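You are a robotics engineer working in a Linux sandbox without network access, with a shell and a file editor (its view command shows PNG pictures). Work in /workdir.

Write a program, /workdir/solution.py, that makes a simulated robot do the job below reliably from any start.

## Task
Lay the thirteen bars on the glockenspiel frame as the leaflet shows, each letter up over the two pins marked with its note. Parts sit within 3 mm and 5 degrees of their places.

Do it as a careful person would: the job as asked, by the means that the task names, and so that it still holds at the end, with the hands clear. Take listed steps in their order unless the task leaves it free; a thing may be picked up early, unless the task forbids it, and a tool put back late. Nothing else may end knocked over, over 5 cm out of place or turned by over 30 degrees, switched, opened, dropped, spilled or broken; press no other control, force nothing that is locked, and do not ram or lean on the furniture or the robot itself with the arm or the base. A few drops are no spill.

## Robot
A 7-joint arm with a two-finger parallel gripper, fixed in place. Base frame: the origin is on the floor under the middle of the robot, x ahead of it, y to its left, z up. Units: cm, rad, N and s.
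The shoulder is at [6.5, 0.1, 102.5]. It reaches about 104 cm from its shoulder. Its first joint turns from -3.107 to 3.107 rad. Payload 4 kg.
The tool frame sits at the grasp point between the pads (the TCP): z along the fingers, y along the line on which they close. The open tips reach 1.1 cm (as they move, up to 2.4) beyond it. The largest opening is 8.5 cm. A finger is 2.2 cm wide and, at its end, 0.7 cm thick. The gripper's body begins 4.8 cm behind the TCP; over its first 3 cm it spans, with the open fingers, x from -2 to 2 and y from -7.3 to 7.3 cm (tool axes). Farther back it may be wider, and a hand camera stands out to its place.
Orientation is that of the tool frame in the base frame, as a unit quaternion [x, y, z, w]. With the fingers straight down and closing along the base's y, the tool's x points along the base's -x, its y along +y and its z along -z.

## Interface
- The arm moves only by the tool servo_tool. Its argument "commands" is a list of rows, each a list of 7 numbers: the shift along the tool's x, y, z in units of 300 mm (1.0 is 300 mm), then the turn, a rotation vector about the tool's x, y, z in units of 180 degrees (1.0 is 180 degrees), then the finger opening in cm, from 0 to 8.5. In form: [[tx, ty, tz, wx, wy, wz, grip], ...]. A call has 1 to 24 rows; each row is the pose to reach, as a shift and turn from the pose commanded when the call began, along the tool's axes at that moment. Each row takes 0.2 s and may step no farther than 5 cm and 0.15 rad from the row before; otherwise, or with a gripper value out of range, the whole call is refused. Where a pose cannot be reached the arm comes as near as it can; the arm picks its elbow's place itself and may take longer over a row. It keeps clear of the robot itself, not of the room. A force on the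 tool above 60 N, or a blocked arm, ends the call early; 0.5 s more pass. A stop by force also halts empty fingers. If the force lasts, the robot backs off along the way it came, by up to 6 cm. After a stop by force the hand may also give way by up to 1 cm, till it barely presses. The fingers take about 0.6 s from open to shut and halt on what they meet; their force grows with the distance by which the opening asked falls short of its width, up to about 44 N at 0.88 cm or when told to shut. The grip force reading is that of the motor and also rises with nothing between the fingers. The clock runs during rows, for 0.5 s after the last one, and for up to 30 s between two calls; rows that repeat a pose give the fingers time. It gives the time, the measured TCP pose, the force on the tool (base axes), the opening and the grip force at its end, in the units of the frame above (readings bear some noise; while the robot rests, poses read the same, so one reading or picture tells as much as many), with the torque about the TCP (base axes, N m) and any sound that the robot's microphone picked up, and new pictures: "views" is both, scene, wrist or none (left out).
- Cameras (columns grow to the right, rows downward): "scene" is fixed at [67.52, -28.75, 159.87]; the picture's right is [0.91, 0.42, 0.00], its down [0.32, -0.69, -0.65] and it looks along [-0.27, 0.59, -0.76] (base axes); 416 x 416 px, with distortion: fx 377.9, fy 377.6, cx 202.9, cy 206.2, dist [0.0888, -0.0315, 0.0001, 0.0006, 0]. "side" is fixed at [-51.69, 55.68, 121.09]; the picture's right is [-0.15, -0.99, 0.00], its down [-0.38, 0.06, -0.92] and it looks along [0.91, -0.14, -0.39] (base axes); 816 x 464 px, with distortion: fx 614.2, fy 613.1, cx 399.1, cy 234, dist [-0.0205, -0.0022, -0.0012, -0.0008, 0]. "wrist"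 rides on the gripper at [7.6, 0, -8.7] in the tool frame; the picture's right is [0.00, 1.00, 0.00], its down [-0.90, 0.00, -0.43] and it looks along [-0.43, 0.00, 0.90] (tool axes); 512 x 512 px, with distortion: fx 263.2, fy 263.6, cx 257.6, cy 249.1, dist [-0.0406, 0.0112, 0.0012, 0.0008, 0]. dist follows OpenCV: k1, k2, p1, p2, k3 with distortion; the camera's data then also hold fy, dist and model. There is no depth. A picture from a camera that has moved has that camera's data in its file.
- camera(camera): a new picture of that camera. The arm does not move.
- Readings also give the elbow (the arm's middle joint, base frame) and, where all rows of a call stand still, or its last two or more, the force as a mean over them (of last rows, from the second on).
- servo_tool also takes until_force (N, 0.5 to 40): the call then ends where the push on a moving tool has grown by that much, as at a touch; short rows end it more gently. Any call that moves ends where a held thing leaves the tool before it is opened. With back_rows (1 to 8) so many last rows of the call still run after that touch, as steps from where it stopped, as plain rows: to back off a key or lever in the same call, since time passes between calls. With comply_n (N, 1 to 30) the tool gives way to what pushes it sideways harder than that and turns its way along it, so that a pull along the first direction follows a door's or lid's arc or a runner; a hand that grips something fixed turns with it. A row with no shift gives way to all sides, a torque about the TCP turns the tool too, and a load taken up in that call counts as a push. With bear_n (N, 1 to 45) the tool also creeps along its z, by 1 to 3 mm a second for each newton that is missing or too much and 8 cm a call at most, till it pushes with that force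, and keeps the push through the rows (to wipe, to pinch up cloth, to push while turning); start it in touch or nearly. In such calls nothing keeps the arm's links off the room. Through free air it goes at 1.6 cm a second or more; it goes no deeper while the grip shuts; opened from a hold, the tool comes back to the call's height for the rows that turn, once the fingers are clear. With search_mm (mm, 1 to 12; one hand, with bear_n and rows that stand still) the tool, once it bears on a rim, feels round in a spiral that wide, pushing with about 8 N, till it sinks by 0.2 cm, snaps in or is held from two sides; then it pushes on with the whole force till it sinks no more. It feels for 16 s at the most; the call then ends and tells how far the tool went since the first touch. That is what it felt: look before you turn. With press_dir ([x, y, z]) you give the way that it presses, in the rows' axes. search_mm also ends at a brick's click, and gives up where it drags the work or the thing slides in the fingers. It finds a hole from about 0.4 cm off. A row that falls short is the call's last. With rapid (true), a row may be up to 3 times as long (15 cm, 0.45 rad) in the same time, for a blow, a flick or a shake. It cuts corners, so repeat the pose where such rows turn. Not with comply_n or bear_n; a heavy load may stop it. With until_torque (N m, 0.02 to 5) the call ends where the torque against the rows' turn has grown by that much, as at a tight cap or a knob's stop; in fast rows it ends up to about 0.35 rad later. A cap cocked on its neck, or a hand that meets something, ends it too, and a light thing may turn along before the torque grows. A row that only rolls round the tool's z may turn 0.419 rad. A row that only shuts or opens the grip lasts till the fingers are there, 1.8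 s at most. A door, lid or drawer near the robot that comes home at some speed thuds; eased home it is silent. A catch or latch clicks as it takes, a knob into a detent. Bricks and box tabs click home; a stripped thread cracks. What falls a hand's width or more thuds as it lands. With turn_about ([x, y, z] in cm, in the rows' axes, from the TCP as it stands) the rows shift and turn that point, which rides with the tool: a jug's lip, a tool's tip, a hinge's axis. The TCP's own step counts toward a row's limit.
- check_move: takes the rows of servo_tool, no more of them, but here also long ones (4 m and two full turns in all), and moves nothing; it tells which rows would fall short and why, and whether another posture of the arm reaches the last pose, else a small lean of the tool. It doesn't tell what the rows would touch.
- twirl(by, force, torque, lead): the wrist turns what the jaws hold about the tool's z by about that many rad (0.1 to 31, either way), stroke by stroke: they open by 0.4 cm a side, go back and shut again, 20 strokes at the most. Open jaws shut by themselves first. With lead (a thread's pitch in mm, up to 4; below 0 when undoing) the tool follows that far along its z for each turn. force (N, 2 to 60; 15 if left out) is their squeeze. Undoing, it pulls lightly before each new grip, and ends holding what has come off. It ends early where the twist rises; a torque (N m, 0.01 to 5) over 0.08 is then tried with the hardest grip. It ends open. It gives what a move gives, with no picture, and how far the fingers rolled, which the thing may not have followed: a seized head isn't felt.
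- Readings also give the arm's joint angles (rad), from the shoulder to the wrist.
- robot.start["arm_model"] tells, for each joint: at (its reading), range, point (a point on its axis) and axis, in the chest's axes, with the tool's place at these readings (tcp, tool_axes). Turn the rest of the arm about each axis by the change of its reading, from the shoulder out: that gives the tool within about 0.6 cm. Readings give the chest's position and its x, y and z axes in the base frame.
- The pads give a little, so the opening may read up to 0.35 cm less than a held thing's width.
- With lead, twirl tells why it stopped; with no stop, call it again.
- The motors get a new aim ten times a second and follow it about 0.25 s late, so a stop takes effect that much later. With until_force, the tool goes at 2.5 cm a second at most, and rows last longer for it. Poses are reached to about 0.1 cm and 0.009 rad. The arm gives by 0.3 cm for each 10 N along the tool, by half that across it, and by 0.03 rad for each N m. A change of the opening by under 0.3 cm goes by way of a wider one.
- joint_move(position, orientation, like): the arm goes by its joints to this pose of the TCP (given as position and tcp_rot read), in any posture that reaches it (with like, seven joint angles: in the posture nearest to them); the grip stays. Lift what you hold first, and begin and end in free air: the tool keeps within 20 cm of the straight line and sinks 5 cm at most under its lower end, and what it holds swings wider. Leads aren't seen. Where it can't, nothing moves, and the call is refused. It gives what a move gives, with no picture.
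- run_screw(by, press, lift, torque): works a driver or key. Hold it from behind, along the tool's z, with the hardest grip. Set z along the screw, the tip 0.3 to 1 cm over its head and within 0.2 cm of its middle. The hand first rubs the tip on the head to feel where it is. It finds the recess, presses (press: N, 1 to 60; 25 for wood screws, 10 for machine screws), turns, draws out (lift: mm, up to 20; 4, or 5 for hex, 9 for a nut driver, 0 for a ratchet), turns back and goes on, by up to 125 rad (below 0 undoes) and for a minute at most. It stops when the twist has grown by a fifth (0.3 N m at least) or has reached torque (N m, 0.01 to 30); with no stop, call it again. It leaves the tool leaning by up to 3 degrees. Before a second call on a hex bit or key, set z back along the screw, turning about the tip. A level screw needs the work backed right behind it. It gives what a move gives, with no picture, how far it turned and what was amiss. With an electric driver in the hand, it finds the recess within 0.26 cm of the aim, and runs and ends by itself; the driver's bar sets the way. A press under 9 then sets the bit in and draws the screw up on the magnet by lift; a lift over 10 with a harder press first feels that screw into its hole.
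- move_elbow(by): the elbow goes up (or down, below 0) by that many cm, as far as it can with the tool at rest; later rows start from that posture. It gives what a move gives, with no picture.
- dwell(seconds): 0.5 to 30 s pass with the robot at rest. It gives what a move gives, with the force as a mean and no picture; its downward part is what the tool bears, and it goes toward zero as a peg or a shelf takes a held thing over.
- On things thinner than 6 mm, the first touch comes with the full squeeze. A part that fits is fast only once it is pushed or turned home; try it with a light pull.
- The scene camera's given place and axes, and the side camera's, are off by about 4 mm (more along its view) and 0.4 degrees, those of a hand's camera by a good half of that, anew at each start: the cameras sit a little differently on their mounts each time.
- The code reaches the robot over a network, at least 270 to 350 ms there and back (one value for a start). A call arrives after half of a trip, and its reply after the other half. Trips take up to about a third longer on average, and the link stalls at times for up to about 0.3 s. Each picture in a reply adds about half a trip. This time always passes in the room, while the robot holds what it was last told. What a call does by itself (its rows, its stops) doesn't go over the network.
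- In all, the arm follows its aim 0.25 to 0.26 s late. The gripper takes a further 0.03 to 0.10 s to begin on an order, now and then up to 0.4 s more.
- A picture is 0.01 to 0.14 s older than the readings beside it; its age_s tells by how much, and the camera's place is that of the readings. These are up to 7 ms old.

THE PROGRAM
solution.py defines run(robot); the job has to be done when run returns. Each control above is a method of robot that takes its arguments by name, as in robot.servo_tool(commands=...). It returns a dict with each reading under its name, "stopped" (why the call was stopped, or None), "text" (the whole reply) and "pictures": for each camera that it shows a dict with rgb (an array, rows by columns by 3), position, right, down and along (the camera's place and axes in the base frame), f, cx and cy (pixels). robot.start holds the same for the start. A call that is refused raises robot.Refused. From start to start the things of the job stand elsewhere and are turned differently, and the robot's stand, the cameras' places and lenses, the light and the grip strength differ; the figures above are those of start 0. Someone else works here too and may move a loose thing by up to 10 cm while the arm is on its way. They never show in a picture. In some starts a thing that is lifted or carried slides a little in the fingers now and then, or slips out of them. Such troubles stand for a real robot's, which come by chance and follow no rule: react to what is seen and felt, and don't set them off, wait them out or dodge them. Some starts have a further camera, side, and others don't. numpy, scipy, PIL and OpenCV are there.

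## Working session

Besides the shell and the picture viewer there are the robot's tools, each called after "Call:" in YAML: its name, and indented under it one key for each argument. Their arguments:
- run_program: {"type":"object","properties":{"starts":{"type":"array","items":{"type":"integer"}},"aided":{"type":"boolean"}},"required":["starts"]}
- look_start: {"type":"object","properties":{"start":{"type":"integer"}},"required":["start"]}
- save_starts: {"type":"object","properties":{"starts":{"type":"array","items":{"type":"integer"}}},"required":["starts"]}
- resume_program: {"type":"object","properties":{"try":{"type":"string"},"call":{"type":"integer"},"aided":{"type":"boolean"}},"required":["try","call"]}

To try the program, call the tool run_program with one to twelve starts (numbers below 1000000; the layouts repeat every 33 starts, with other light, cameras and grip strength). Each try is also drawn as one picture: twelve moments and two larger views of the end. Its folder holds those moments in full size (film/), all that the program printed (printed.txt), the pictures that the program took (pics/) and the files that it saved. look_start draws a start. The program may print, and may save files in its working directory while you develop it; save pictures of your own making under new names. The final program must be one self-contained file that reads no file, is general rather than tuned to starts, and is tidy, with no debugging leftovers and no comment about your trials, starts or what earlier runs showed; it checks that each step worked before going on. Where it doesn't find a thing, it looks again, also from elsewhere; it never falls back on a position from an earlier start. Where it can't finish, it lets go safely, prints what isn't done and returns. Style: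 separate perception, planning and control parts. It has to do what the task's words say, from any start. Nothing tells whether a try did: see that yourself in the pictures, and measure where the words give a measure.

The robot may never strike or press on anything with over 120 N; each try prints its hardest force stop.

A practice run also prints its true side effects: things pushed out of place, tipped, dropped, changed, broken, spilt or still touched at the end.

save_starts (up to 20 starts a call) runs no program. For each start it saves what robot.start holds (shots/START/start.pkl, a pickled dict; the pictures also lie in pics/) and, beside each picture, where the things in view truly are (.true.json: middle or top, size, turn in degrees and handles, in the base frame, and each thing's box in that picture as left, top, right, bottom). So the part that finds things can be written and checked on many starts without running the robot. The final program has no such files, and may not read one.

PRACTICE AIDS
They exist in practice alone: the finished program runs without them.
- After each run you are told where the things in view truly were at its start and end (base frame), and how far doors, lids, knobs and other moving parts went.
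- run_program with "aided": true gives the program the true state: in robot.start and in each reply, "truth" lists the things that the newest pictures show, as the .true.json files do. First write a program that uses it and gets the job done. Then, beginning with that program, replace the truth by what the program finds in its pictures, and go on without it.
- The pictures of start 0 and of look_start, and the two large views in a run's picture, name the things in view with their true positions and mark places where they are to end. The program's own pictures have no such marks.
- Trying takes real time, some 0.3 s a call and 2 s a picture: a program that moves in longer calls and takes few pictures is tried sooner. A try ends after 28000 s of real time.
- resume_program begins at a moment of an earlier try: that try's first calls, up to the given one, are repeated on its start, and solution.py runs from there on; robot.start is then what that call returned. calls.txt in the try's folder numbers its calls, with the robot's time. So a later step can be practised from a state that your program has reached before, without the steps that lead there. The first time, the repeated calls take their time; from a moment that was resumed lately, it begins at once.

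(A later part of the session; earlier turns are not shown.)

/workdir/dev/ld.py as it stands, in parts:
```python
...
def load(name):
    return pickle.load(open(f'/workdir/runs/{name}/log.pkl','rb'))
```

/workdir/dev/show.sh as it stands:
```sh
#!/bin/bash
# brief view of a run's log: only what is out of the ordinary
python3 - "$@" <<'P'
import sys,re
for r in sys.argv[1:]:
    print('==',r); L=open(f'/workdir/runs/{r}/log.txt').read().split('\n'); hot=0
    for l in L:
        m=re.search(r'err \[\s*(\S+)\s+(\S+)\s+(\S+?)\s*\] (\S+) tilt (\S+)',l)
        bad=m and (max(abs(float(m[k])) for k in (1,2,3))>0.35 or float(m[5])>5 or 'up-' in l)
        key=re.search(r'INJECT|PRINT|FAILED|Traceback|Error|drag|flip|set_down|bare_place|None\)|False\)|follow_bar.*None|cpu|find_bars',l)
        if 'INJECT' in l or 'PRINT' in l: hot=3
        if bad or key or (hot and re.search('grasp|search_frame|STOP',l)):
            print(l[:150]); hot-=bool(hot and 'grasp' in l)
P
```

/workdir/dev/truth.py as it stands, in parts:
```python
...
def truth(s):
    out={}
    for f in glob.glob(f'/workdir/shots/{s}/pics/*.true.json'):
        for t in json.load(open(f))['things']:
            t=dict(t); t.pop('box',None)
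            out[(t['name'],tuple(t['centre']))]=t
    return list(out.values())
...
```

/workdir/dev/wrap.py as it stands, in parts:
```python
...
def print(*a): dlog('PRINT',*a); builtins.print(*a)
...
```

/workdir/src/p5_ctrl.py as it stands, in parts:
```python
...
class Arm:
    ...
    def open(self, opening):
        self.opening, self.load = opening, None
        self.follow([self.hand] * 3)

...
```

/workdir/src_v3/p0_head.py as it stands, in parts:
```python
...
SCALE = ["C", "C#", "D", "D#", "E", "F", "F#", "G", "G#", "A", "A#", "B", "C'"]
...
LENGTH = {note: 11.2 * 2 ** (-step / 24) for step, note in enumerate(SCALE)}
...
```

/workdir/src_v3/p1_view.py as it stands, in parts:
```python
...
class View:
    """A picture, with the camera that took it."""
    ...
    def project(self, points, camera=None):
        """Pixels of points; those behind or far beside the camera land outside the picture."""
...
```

```bash
cd /workdir; dev/show.sh 023_start46 | grep -v 'find_bars -> $' | head -70; dev/show.sh 023_start50 | grep -v 'find_bars -> $' | head -70
```

```text
== 023_start46
INJECT drop at row 9 of 14
#17 place FAILED the bar slipped out of the fingers
PRINT C#: the bar slipped out of the fingers
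        C# [34.38 54.12 78.87] h76 up-1.00 o0.60 l0.44 | err [-0.12  0.02  0.07] -180 tilt 180 t=73
INJECT rest belief shift [-4.96 -7.66  0.  ]
PRINT C#: the bar is not where it was
        C# [34.33 54.17 78.87] h77 up-1.00 o0.58 l0.20 | err [-0.17  0.07  0.07] -179 tilt 180
#29 grasp -> G(P[35.06 56.76 77.87] [ 76.2   0.  180. ] op2.6 sp1.00 False) t=123
#31 bare_place -> P[30.84 38.4  76.02] [-44.6   0.    0. ] t=128
   #38 rearrange/set_down/feel STOP stopped in row 8: the force on the tool changed by as much a [32.67 36.67 78.41] [0.7, -0.2, 0.5] 2.03
#40 set_down -> None t=148
        C# [30.65 38.59 76.27] h-44 up-1.00 o0.46 l0.30 | err [-0.15  0.09  0.07] -179 tilt 180 t=162
#46 grasp -> G(P[30.69 38.5  76.05] [-44.1   0.  180. ] op3.2 sp0.22 False) t=180
#48 bare_place -> P[28.94 40.27 76.02] [-44.6   0.    0. ] t=187
   #54 rearrange/flip/feel STOP stopped in row 5: the force on the tool changed by as much a [28.85 40.19 82.31] [0.2, 0.8, 0.1] 1.99
#57 flip C# -> None t=210
#62 grasp -> G(P[26.83 42.1  76.05] [136.8   0.  180. ] op3.2 sp0.22 True) t=223
INJECT drop at row 11 of 16
#68 place FAILED the bar slipped out of the fingers
PRINT C#: the bar slipped out of the fingers
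        C# [37.74 55.73 79.63] h62 up0.57 o0.58 l0.94 | err [-0.16  0.03  0.03] 0 tilt 53 t=271
#73 grasp -> G(P[38.45 55.34 78.47] [ 61.7   0.  145. ] op1.7 sp2.16 False) t=271
#75 bare_place -> P[28.94 40.27 76.02] [-44.6   0.    0. ] t=295
   #78 rearrange/pick/feel STOP stopped in row 8: the force on the tool changed by as much a [37.01 56.14 81.25] [0.2, -0.9, 0.9] 1.69
#79 pick FAILED the fingers did not close on a bar
PRINT C#: the fingers did not close on a bar
#86 grasp -> G(P[38.11 54.25 78.28] [ 62. -18. 180.] op2.6 sp0.76 True) t=318
INJECT frame belief shift [-1.01 -6.05  0.  ] 0.011887072384847874
#97 grasp -> G(P[52.06 21.51 76.97] [ 46.5   0.  180. ] op3.2 sp1.00 True) t=353
INJECT drop at row 5 of 16
#103 place FAILED the bar slipped out of the fingers
PRINT D#: the bar slipped out of the fingers
        D# [40.05 33.77 77.21] h25 up-0.99 o0.61 l0.21 | err [-0.05  0.07  0.01] 179 tilt 169 t=379
#109 grasp -> G(P[42.54 34.93 77.32] [ 25.9   0.  179.9] op3.2 sp0.32 False) t=400
#111 bare_place -> P[29.3  31.17 76.02] [-44.1   0.    0. ] t=405
#120 set_down -> None t=424
        D# [29.29 31.35 76.27] h-45 up-1.00 o0.42 l0.33 | err [-0.11  0.05  0.07] -180 tilt 180 t=436
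#126 grasp -> G(P[29.34 31.27 76.05] [-44.5   0.  180. ] op3.2 sp0.22 False) t=459
#128 bare_place -> P[29.31 30.69 76.02] [-44.1   0.    0. ] t=465
   #134 rearrange/flip/feel STOP stopped in row 6: the force on the tool changed by as much a [27.6  32.9  81.82] [0.1, 0.1, 1.2] 2.0
#137 flip D# -> None t=489
#142 grasp -> G(P[25.57 35.06 76.05] [ 136.1    0.  -180. ] op3.2 sp0.22 True) t=502
INJECT drop at row 4 of 9
#149 place FAILED the bar slipped out of the fingers
PRINT D#: the bar slipped out of the fingers
        D# [37.74 44.67 79.42] h76 up0.88 o0.59 l0.89 | err [-0.06  0.07 -0.08] 1 tilt 43 t=548
#154 grasp -> G(P[38.48 45.72 78.54] [ 75.9   0.  152.2] op3.2 sp1.00 True) t=548
   #157 advance/pick/feel STOP stopped in row 5: the force on the tool changed by as much a [37.33 45.95 81.8 ] [0.5, -0.2, -0.4] 3.24
#157 pick FAILED the fingers met something beside the bar
PRINT D#: the fingers met something beside the bar
        D# [37.73 44.62 79.52] h76 up0.77 o0.59 l0.90 | err [-0.07  0.12  0.02] 1 tilt 43
#164 grasp -> G(P[37.58 41.77 78.9 ] [ 80.1  -4.6 139.8] op2.6 sp0.90 True) t=588
#168 pick FAILED the fingers did not close on a bar
PRINT D#: the fingers did not close on a bar
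        D# [11.36 37.51 77.77] h-33 up-0.77 o0.41 l0.22 | err [-26.44  -7.69  -1.83] -3 tilt 90 t=684
PRINT D#: the bar is not where it was
#187 grasp -> G(P[40.22 59.69 78.06] [ 44.8   0.  180. ] op3.2 sp1.00 True) t=705
#194 search_frame -> P[42.61 49.29 78.62] [-45.   0.   0.] 0.59 t=721
   #198 advance/place/feel STOP stopped in row 4: the force on the tool changed by as much a [40.62 59.91 81.44] [-0.7, -1.3, 0.5] 2.02
PRINT looking for D#: the hand did not arrive
PRINT D#: the bar is nowhere to be seen
#256 grasp -> G(P[22.62 55.81 76.97] [ 53.9   0.  180. ] op3.2 sp1.00 True) t=989
#267 grasp -> G(P[62.31 11.71 76.97] [ 41.9   0.  180. ] op3.2 sp1.00 True) t=1020
#279 grasp -> G(P[ 6.87 68.1  76.97] [ 54.3   0.  180. ] op3.2 sp1.00 True) t=1045
#341 place FAILED the hand met something on its way
PRINT F: the hand met something on its way
#346 set_down -> None t=1191
#351 grasp -> G(P[55.72 18.54 76.97] [ 43.8   0.  180. ] op3.2 sp1.00 True) t=1202
#358 place FAILED the hand met something on its way
== 023_start50
INJECT rest belief shift [-9.13 -3.88  0.  ]
#24 grasp -> G(P[46.26  9.16 76.95] [ 55.4   0.  180. ] op3.2 sp1.00 True) t=70
#25 follow_bar D# -> None t=75
#25 pick FAILED the bar is not where it was
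PRINT D#: the bar is not where it was
#31 grasp -> G(P[55.56 13.   76.95] [ 55.4   0.  180. ] op3.2 sp1.00 True) t=87
#42 grasp -> G(P[19.8  45.56 76.95] [ 35.7   0.  180. ] op3.2 sp1.00 True) t=126
#58 grasp -> G(P[67.16  4.99 76.95] [ 50.6   0.  180. ] op3.2 sp1.00 True) t=163
INJECT drop at row 16 of 19
#64 place FAILED the bar slipped out of the fingers
PRINT G#: the bar slipped out of the fingers
        G# [47.5  41.22 78.85] h55 up-1.00 o0.64 l0.33 | err [0.1  0.02 0.05] 179 tilt 180 t=205
#72 grasp -> G(P[45.83 38.87 78.19] [ 55.3 -18.  180. ] op3.2 sp0.83 False) t=219
#74 bare_place -> P[30.21 32.16 76.  ] [-45.2   0.    0. ] t=225
#83 set_down -> None t=245
        G# [30.23 32.28 76.25] h-46 up-1.00 o0.44 l0.25 | err [ 0.13 -0.02  0.05] 180 tilt 180 t=259
#89 grasp -> G(P[30.26 32.24 76.03] [-46.2   0.  180. ] op3.2 sp0.22 False) t=280
#91 bare_place -> P[29.27 33.1  76.  ] [-45.2   0.    0. ] t=287
   #97 rearrange/flip/feel STOP stopped in row 5: the force on the tool changed by as much a [28.5  34.06 81.29] [-0.4, -0.1, 0.4] 1.98
#100 flip G# -> None t=312
INJECT frame belief shift [-3.09 -6.23  0.  ] 0.16090318436592582
#105 grasp -> None t=325
   #109 advance/drag/feel STOP stopped in row 9: the force on the tool changed by as much a [27.34 35.37 78.88] [-0.5, -0.7, 0.3] 0.0
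#111 drag G# -> None t=357
#116 grasp -> None t=370
#122 drag G# -> None t=403
#127 grasp -> None t=416
   #131 advance/drag/feel STOP stopped in row 9: the force on the tool changed by as much a [24.23 33.73 78.89] [-1.4, -0.6, -0.3] 0.0
#133 drag G# -> None t=449
INJECT drop at row 4 of 8
#145 place FAILED the bar slipped out of the fingers
PRINT G#: the bar slipped out of the fingers
#150 grasp -> G(P[41.97 37.23 77.3 ] [ 139.    0. -180.] op3.2 sp0.15 True) t=511
   #153 advance/pick/feel STOP stopped in row 3: the force on the tool changed by as much a [41.96 37.39 82.17] [-0.4, 0.7, 0.0] 3.18
#153 pick FAILED the fingers met something beside the bar
PRINT G#: the fingers met something beside the bar
#160 grasp -> G(P[44.01 35.36 77.3 ] [138.8   0.  180. ] op2.6 sp0.15 True) t=551
   #163 advance/pick/feel STOP stopped in row 6: the force on the tool changed by as much a [43.98 35.46 80.97] [-0.9, -1.3, 1.2] 2.64
#163 pick FAILED the fingers met something beside the bar
PRINT G#: the fingers met something beside the bar
#165 grasp -> G(P[42.18 50.23 77.85] [ 45.3   0.  180. ] op2.6 sp1.00 True) t=581
   #168 advance/pick/feel STOP stopped in row 8: the force on the tool changed by as much a [42.18 50.22 80.9 ] [-0.2, 0.3, 0.0] 2.67
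   #171 advance/place/look_from STOP stopped in row 2: the held thing left the tool; the commande [40.76 49.98 84.8 ] [-1.6, 1.5, 0.2] 1.04
#171 place FAILED the bar slipped out of the fingers
PRINT D#: the bar slipped out of the fingers
#176 grasp -> None t=605
#182 drag D# -> None t=630
#182 grasp -> G(P[46.1  45.87 77.85] [ 44.1   0.  180. ] op3.2 sp1.00 True) t=630
#189 search_frame -> P[42.95 42.67 78.6 ] [-45.   0.   0.] 0.55 t=644
INJECT drop at row 6 of 10
#190 place FAILED the bar slipped out of the fingers
PRINT F#: the bar slipped out of the fingers
PRINT F#: the bar is nowhere to be seen
#248 grasp -> None t=937
   #252 advance/drag/feel STOP stopped in row 9: the force on the tool changed by as much a [41.88 37.48 80.08] [-0.1, 0.2, 1.1] 0.02
#255 drag G# -> None t=962
#255 grasp -> G(P[ 8.42 62.26 76.95] [ 35.7   0.  180. ] op3.2 sp1.00 True) t=962
#266 grasp -> G(P[10.51 58.79 76.95] [ 32.7   0.  180. ] op3.2 sp1.00 True) t=985
INJECT drop at row 7 of 21
#283 place FAILED the bar slipped out of the fingers
PRINT D: the bar slipped out of the fingers
        D [56.42 18.39 77.65] h51 up0.98 o0.75 l0.94 | err [ 0.12 -0.11  0.05] -1 tilt 11
#288 grasp -> G(P[57.15 19.31 77.17] [ 51.4   0.  180. ] op3.2 sp0.24 True) t=1036
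#289 follow_bar D -> D [56.4  18.44 77.64] h51 up0.98 o0.76 l0.94 | err [ 0.1  -0.06  0.04] -1 tilt 11 t=1048
   #296 advance/place/feel STOP stopped in row 7: the force on the tool changed by as much a [34.09 44.43 81.92] [-1.9, -0.6, 3.1] 2.02
#298 follow_bar D -> D [33.5  43.72 81.06] h43 up0.99 o0.70 l0.91 | err [-0.    0.02 -0.04] 0 tilt 10 t=1065
   #300 advance/place/feel STOP stopped in row 4: the force on the tool changed by as much a [34.49 44.75 82.61] [0.3, 0.2, 0.6] 2.02
   #304 advance/place/feel STOP stopped in row 3: the force on the tool changed by as much a [34.41 44.77 82.59] [-0.4, 0.0, 1.1] 2.02
   #308 advance/place/feel STOP stopped in row 4: the force on the tool changed by as much a [34.35 44.83 82.35] [0.0, 0.3, 0.3] 2.02
```

View /workdir/runs/023_start46/film.png

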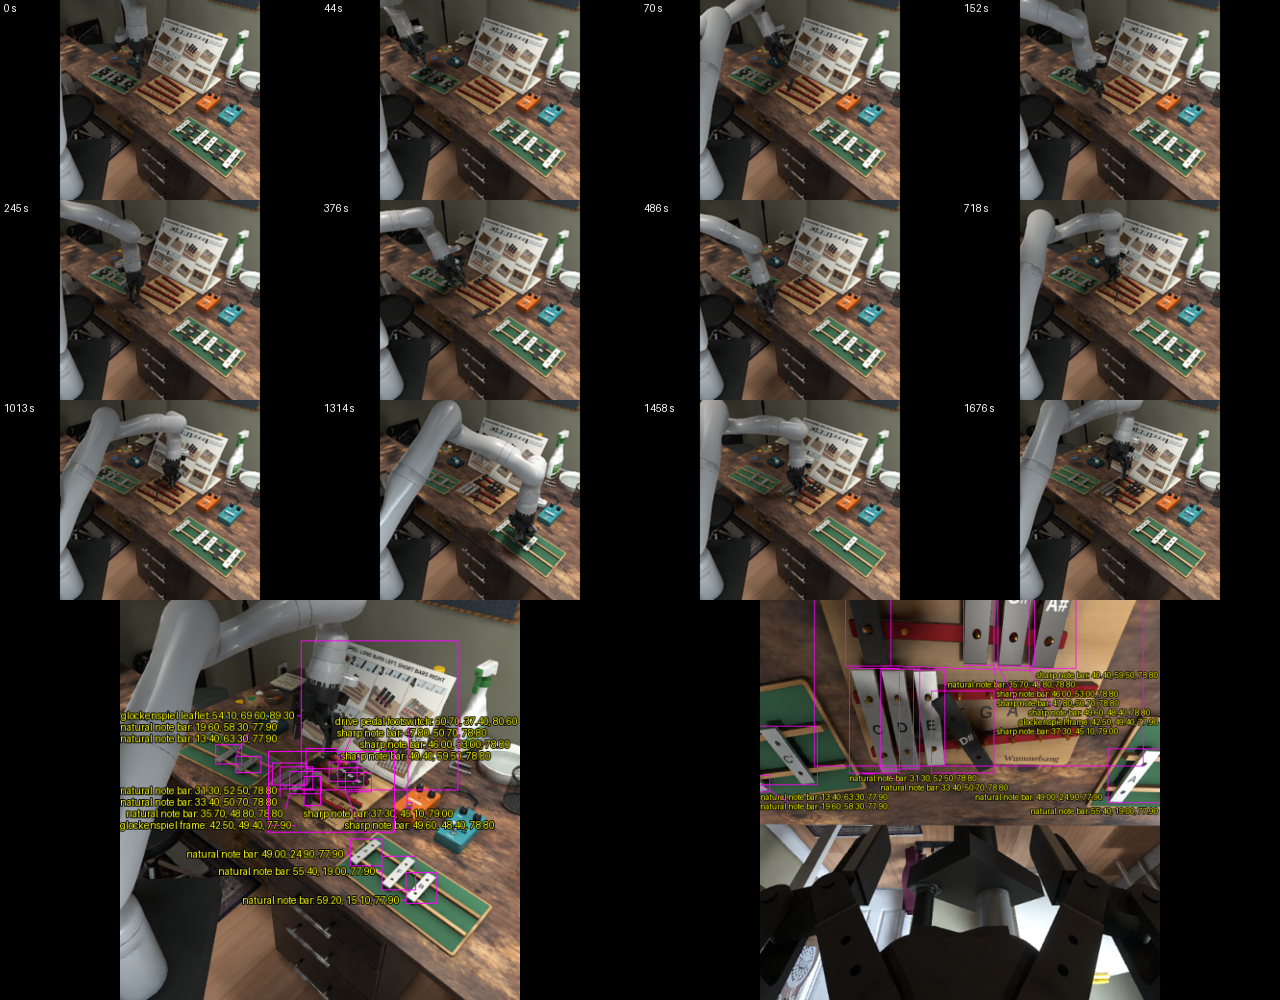

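View /workdir/runs/023_start50/film.png

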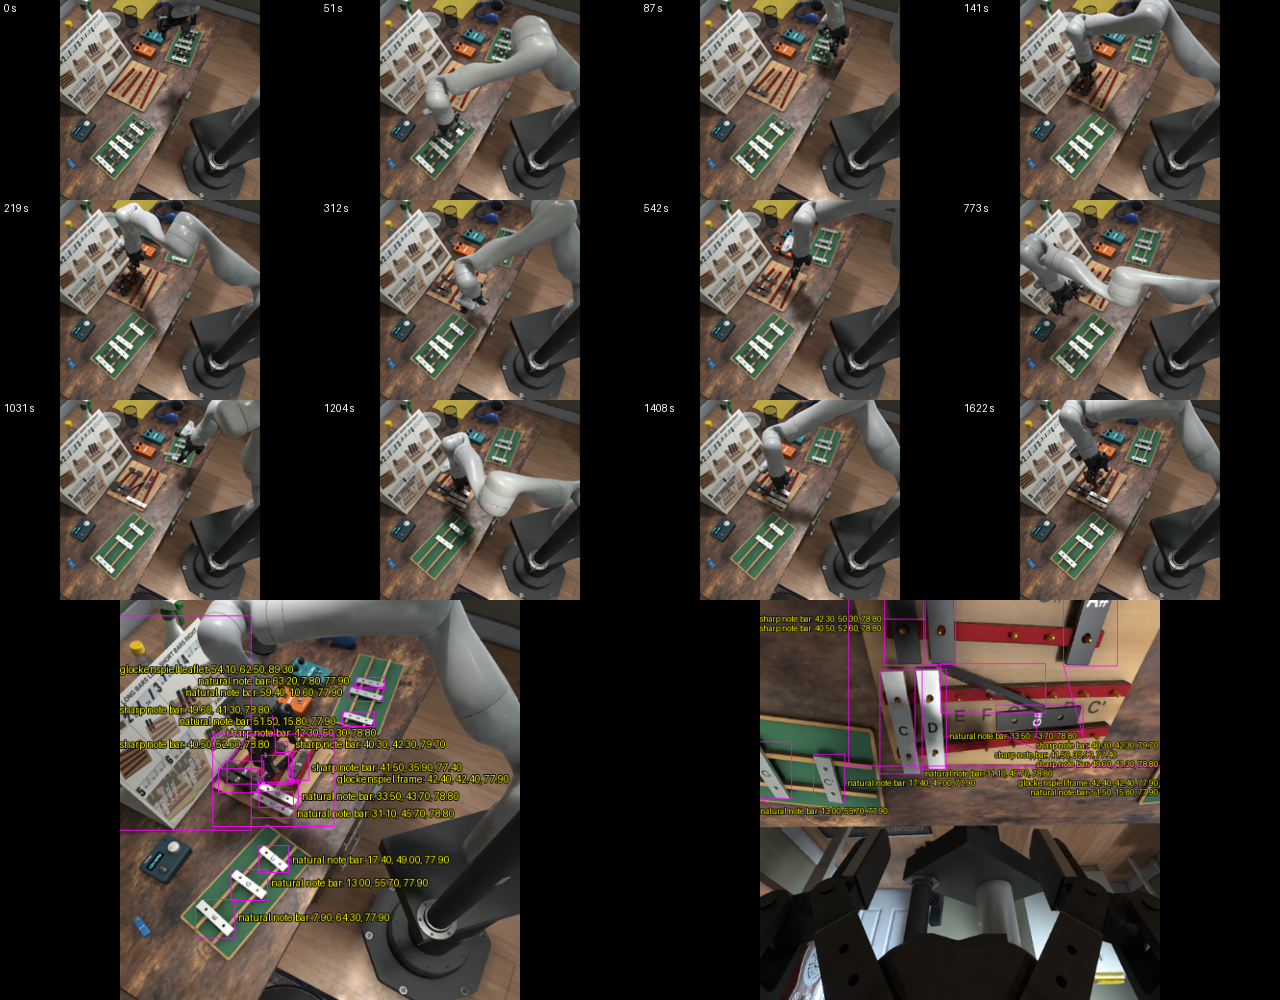

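```bash
cd /workdir; cat dev/lib.py | head -40; cat > dev/cases.py <<'EOF'
# collects all thorough inspections with truth from the logs
import pickle,glob,numpy as np,os
exec(''.join(open(f).read() for f in sorted(glob.glob('/workdir/src/p*.py'))))
out=[]
for f in sorted(glob.glob('/workdir/runs/02[3-9]*/log.pkl')):
    R=pickle.load(open(f,'rb')); truth={}; grp=[]
    def flush():
        global grp
        if len(grp)>=4: out.append(dict(run=f.split('/')[-2],i=grp[0][0],recs=[dict(pic=r['pictures']['wrist'],gap=r['finger_gap']) for _,r in grp],mount=grp[0][1]['mount'],frame=grp[0][1]['frame'],truth=dict(truth)))
        grp=[]
    prev=None
    for i,r in enumerate(R):
        ins='inspect' in r['tag'] and r.get('pictures')
        if ins and prev is not None and r['clock']-prev>7: flush()
        if 'inspect' not in r['tag']: flush()
        for t in r.get('truth') or []:
            if 'note bar' in t['name']:
                n=min(SCALE,key=lambda n:abs(LENGTH[n]-max(t['size']))+9*(('#' in n)!=('sharp' in t['name']))); truth[n]=t
            elif 'frame' in t['name']: truth['frame']=t
        if ins: grp.append((i,r))
        if len(grp)==5: flush()
        prev=r.get('clock',0)
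    flush()
pickle.dump(out,open('/tmp/cases.pkl','wb'))
for k,c in enumerate(out):
    v=View(c['recs'][0]['pic']); odd=[(n,round(t['tilt']),np.round(v.project(np.array(t['centre'])))) for n,t in c['truth'].items() if n!='frame' and t['tilt']>20]
    odd=[o for o in odd if (o[2]>60).all() and o[2][0]<450 and o[2][1]<380]
    print(k,c['run'],c['i'],len(c['recs']),odd)
EOF
python dev/cases.py | grep -v '\[\]$' | head -70
```

```text
import sys,glob,pickle,time,json
sys.path.insert(0,'/workdir/dev')
from geo import save,mosaic
for f in sorted(glob.glob('/workdir/src/p*.py')): exec(compile(open(f).read(),f,'exec'))
np.set_printoptions(precision=3,suppress=True,linewidth=170)
def true_frame(things):
    t=[t for t in things if 'frame' in t['name']]
    return level_pose(*t[0]['centre'][:2],78.6,np.radians(t[0]['yaw'])) if t else None
def true_bars(things):
    out={}
    for t in things:
        if 'note bar' in t['name']:
            n=min(SCALE,key=lambda n:abs(LENGTH[n]-max(t['size']))+9*(('#' in n)!=('sharp' in t['name']))); out[n]=t
    return out
def tpose(t): return level_pose(*t['centre'],np.radians(t['yaw']+90))
def wv(o,m=np.zeros(6)): return View(o['pictures']['wrist'],o['finger_gap'],m)
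def draw(v,pose,L,im=None,col=(0,255,0),s=2):
    if im is None: im=cv2.resize(np.uint8(255*(v.rgb/255)**.7),None,fx=s,fy=s,interpolation=cv2.INTER_CUBIC)
    sh,off,t,w,f1,f2=bar_outline(); loc=off+(L*sh)[:,None]*[1,0,0]; d=pose.inner(v.camera.at)-loc
    vis=np.maximum((d*f1).sum(1),(d*f2).sum(1))>0
    for p in v.project(pose.outer(loc[vis])): cv2.circle(im,tuple(np.int32(((p+.5)*s-.5)*8).tolist()),8,col,-1,cv2.LINE_AA,3)
    return im
def drawf(v,fr,im,col=(0,255,255),s=2):
    P=list(fr.outer(rail_outline()[0]))
    for n in SCALE:
        for k in(-1,1): P.append(slot(fr,n).outer([k*HOLE_SHARE*LENGTH[n],0,0.9]))
    for p in v.project(np.array(P)): cv2.circle(im,tuple(np.int32(((p+.5)*s-.5)*8).tolist()),8,col,-1,cv2.LINE_AA,3)
    return im
def tool(o): return Pose(np.array(o['position']),Rotation.from_quat(o['tcp_rot']).as_matrix())
0 023_start46 18 5 [('C#', 180, array([256., 255.]))]
2 023_start46 41 5 [('C#', 180, array([256., 164.]))]
4 023_start46 69 5 [('C#', 53, array([278., 216.]))]
6 023_start46 104 5 [('D#', 169, array([310., 188.]))]
7 023_start46 121 5 [('D#', 180, array([258., 161.]))]
9 023_start46 150 5 [('D#', 43, array([284.,  79.]))]
10 023_start46 160 5 [('D#', 43, array([263., 166.]))]
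11 023_start46 171 5 [('D#', 90, array([256., 158.]))]
12 023_start46 176 5 [('D#', 90, array([268., 171.]))]
15 023_start46 214 5 [('D#', 90, array([256.,  63.]))]
18 023_start46 228 5 [('D#', 90, array([255., 244.]))]
46 023_start48 160 5 [('A#', 136, array([273., 126.]))]
48 023_start48 204 5 [('A#', 180, array([407., 334.]))]
49 023_start48 309 5 [('A#', 180, array([254., 164.]))]
50 023_start48 326 5 [('A#', 180, array([254., 164.]))]
57 023_start49 94 5 [('A#', 40, array([190., 264.]))]
64 023_start50 67 5 [('G#', 180, array([276., 193.]))]
65 023_start50 84 5 [('G#', 180, array([256., 165.]))]
73 023_start50 193 5 [('F#', 106, array([227., 250.]))]
74 023_start50 198 5 [('F#', 106, array([225., 191.]))]
84 023_start50 347 5 [('F#', 71, array([295., 117.]))]
86 023_start50 389 5 [('F#', 69, array([297., 115.]))]
88 023_start50 429 5 [('F#', 70, array([297., 116.]))]
90 023_start50 468 5 [('F#', 69, array([295., 113.]))]
92 023_start50 509 5 [('F#', 69, array([297., 112.]))]
94 023_start50 547 5 [('F#', 69, array([297., 113.]))]
```

```bash
cd /workdir; cat > /tmp/v.py <<'EOF'
exec(open('/workdir/dev/lib.py').read())
C=pickle.load(open('/tmp/cases.pkl','rb'))
rows=[]
for k in (11,73,84):
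    c=C[k]; V=[View(r['pic'],r['gap'],c['mount']) for r in c['recs']]
    n=[n for n,t in c['truth'].items() if n!='frame' and 60<t['tilt']<120][0]; t=c['truth'][n]; print(t)
    row=[]
    for v in V:
        u,w=np.int32(v.project(np.array(t['centre']))); im=np.pad(np.uint8(255*(v.rgb/255)**.7),((128,128),(128,128),(0,0)))
        row.append(im[w:w+256,u:u+256])
    rows.append(np.hstack(row))
cv2.imwrite('dev/a.png',np.vstack(rows)[...,::-1])
EOF
python /tmp/v.py
```

```text
{'name': 'sharp note bar', 'centre': [37.8, 45.2, 79.6], 'size': [2.0, 10.3, 0.5], 'yaw': -120.0, 'tilt': 90, 'foot_top_z': [78.6, 80.6]}
{'name': 'sharp note bar', 'centre': [39.9, 43.2, 79.8], 'size': [2.0, 9.4, 0.5], 'yaw': -147.0, 'tilt': 106, 'foot_top_z': [78.5, 81.2]}
{'name': 'sharp note bar', 'centre': [40.2, 42.3, 79.6], 'size': [2.0, 9.4, 0.5], 'yaw': 52.0, 'tilt': 71, 'foot_top_z': [77.8, 81.5]}
```

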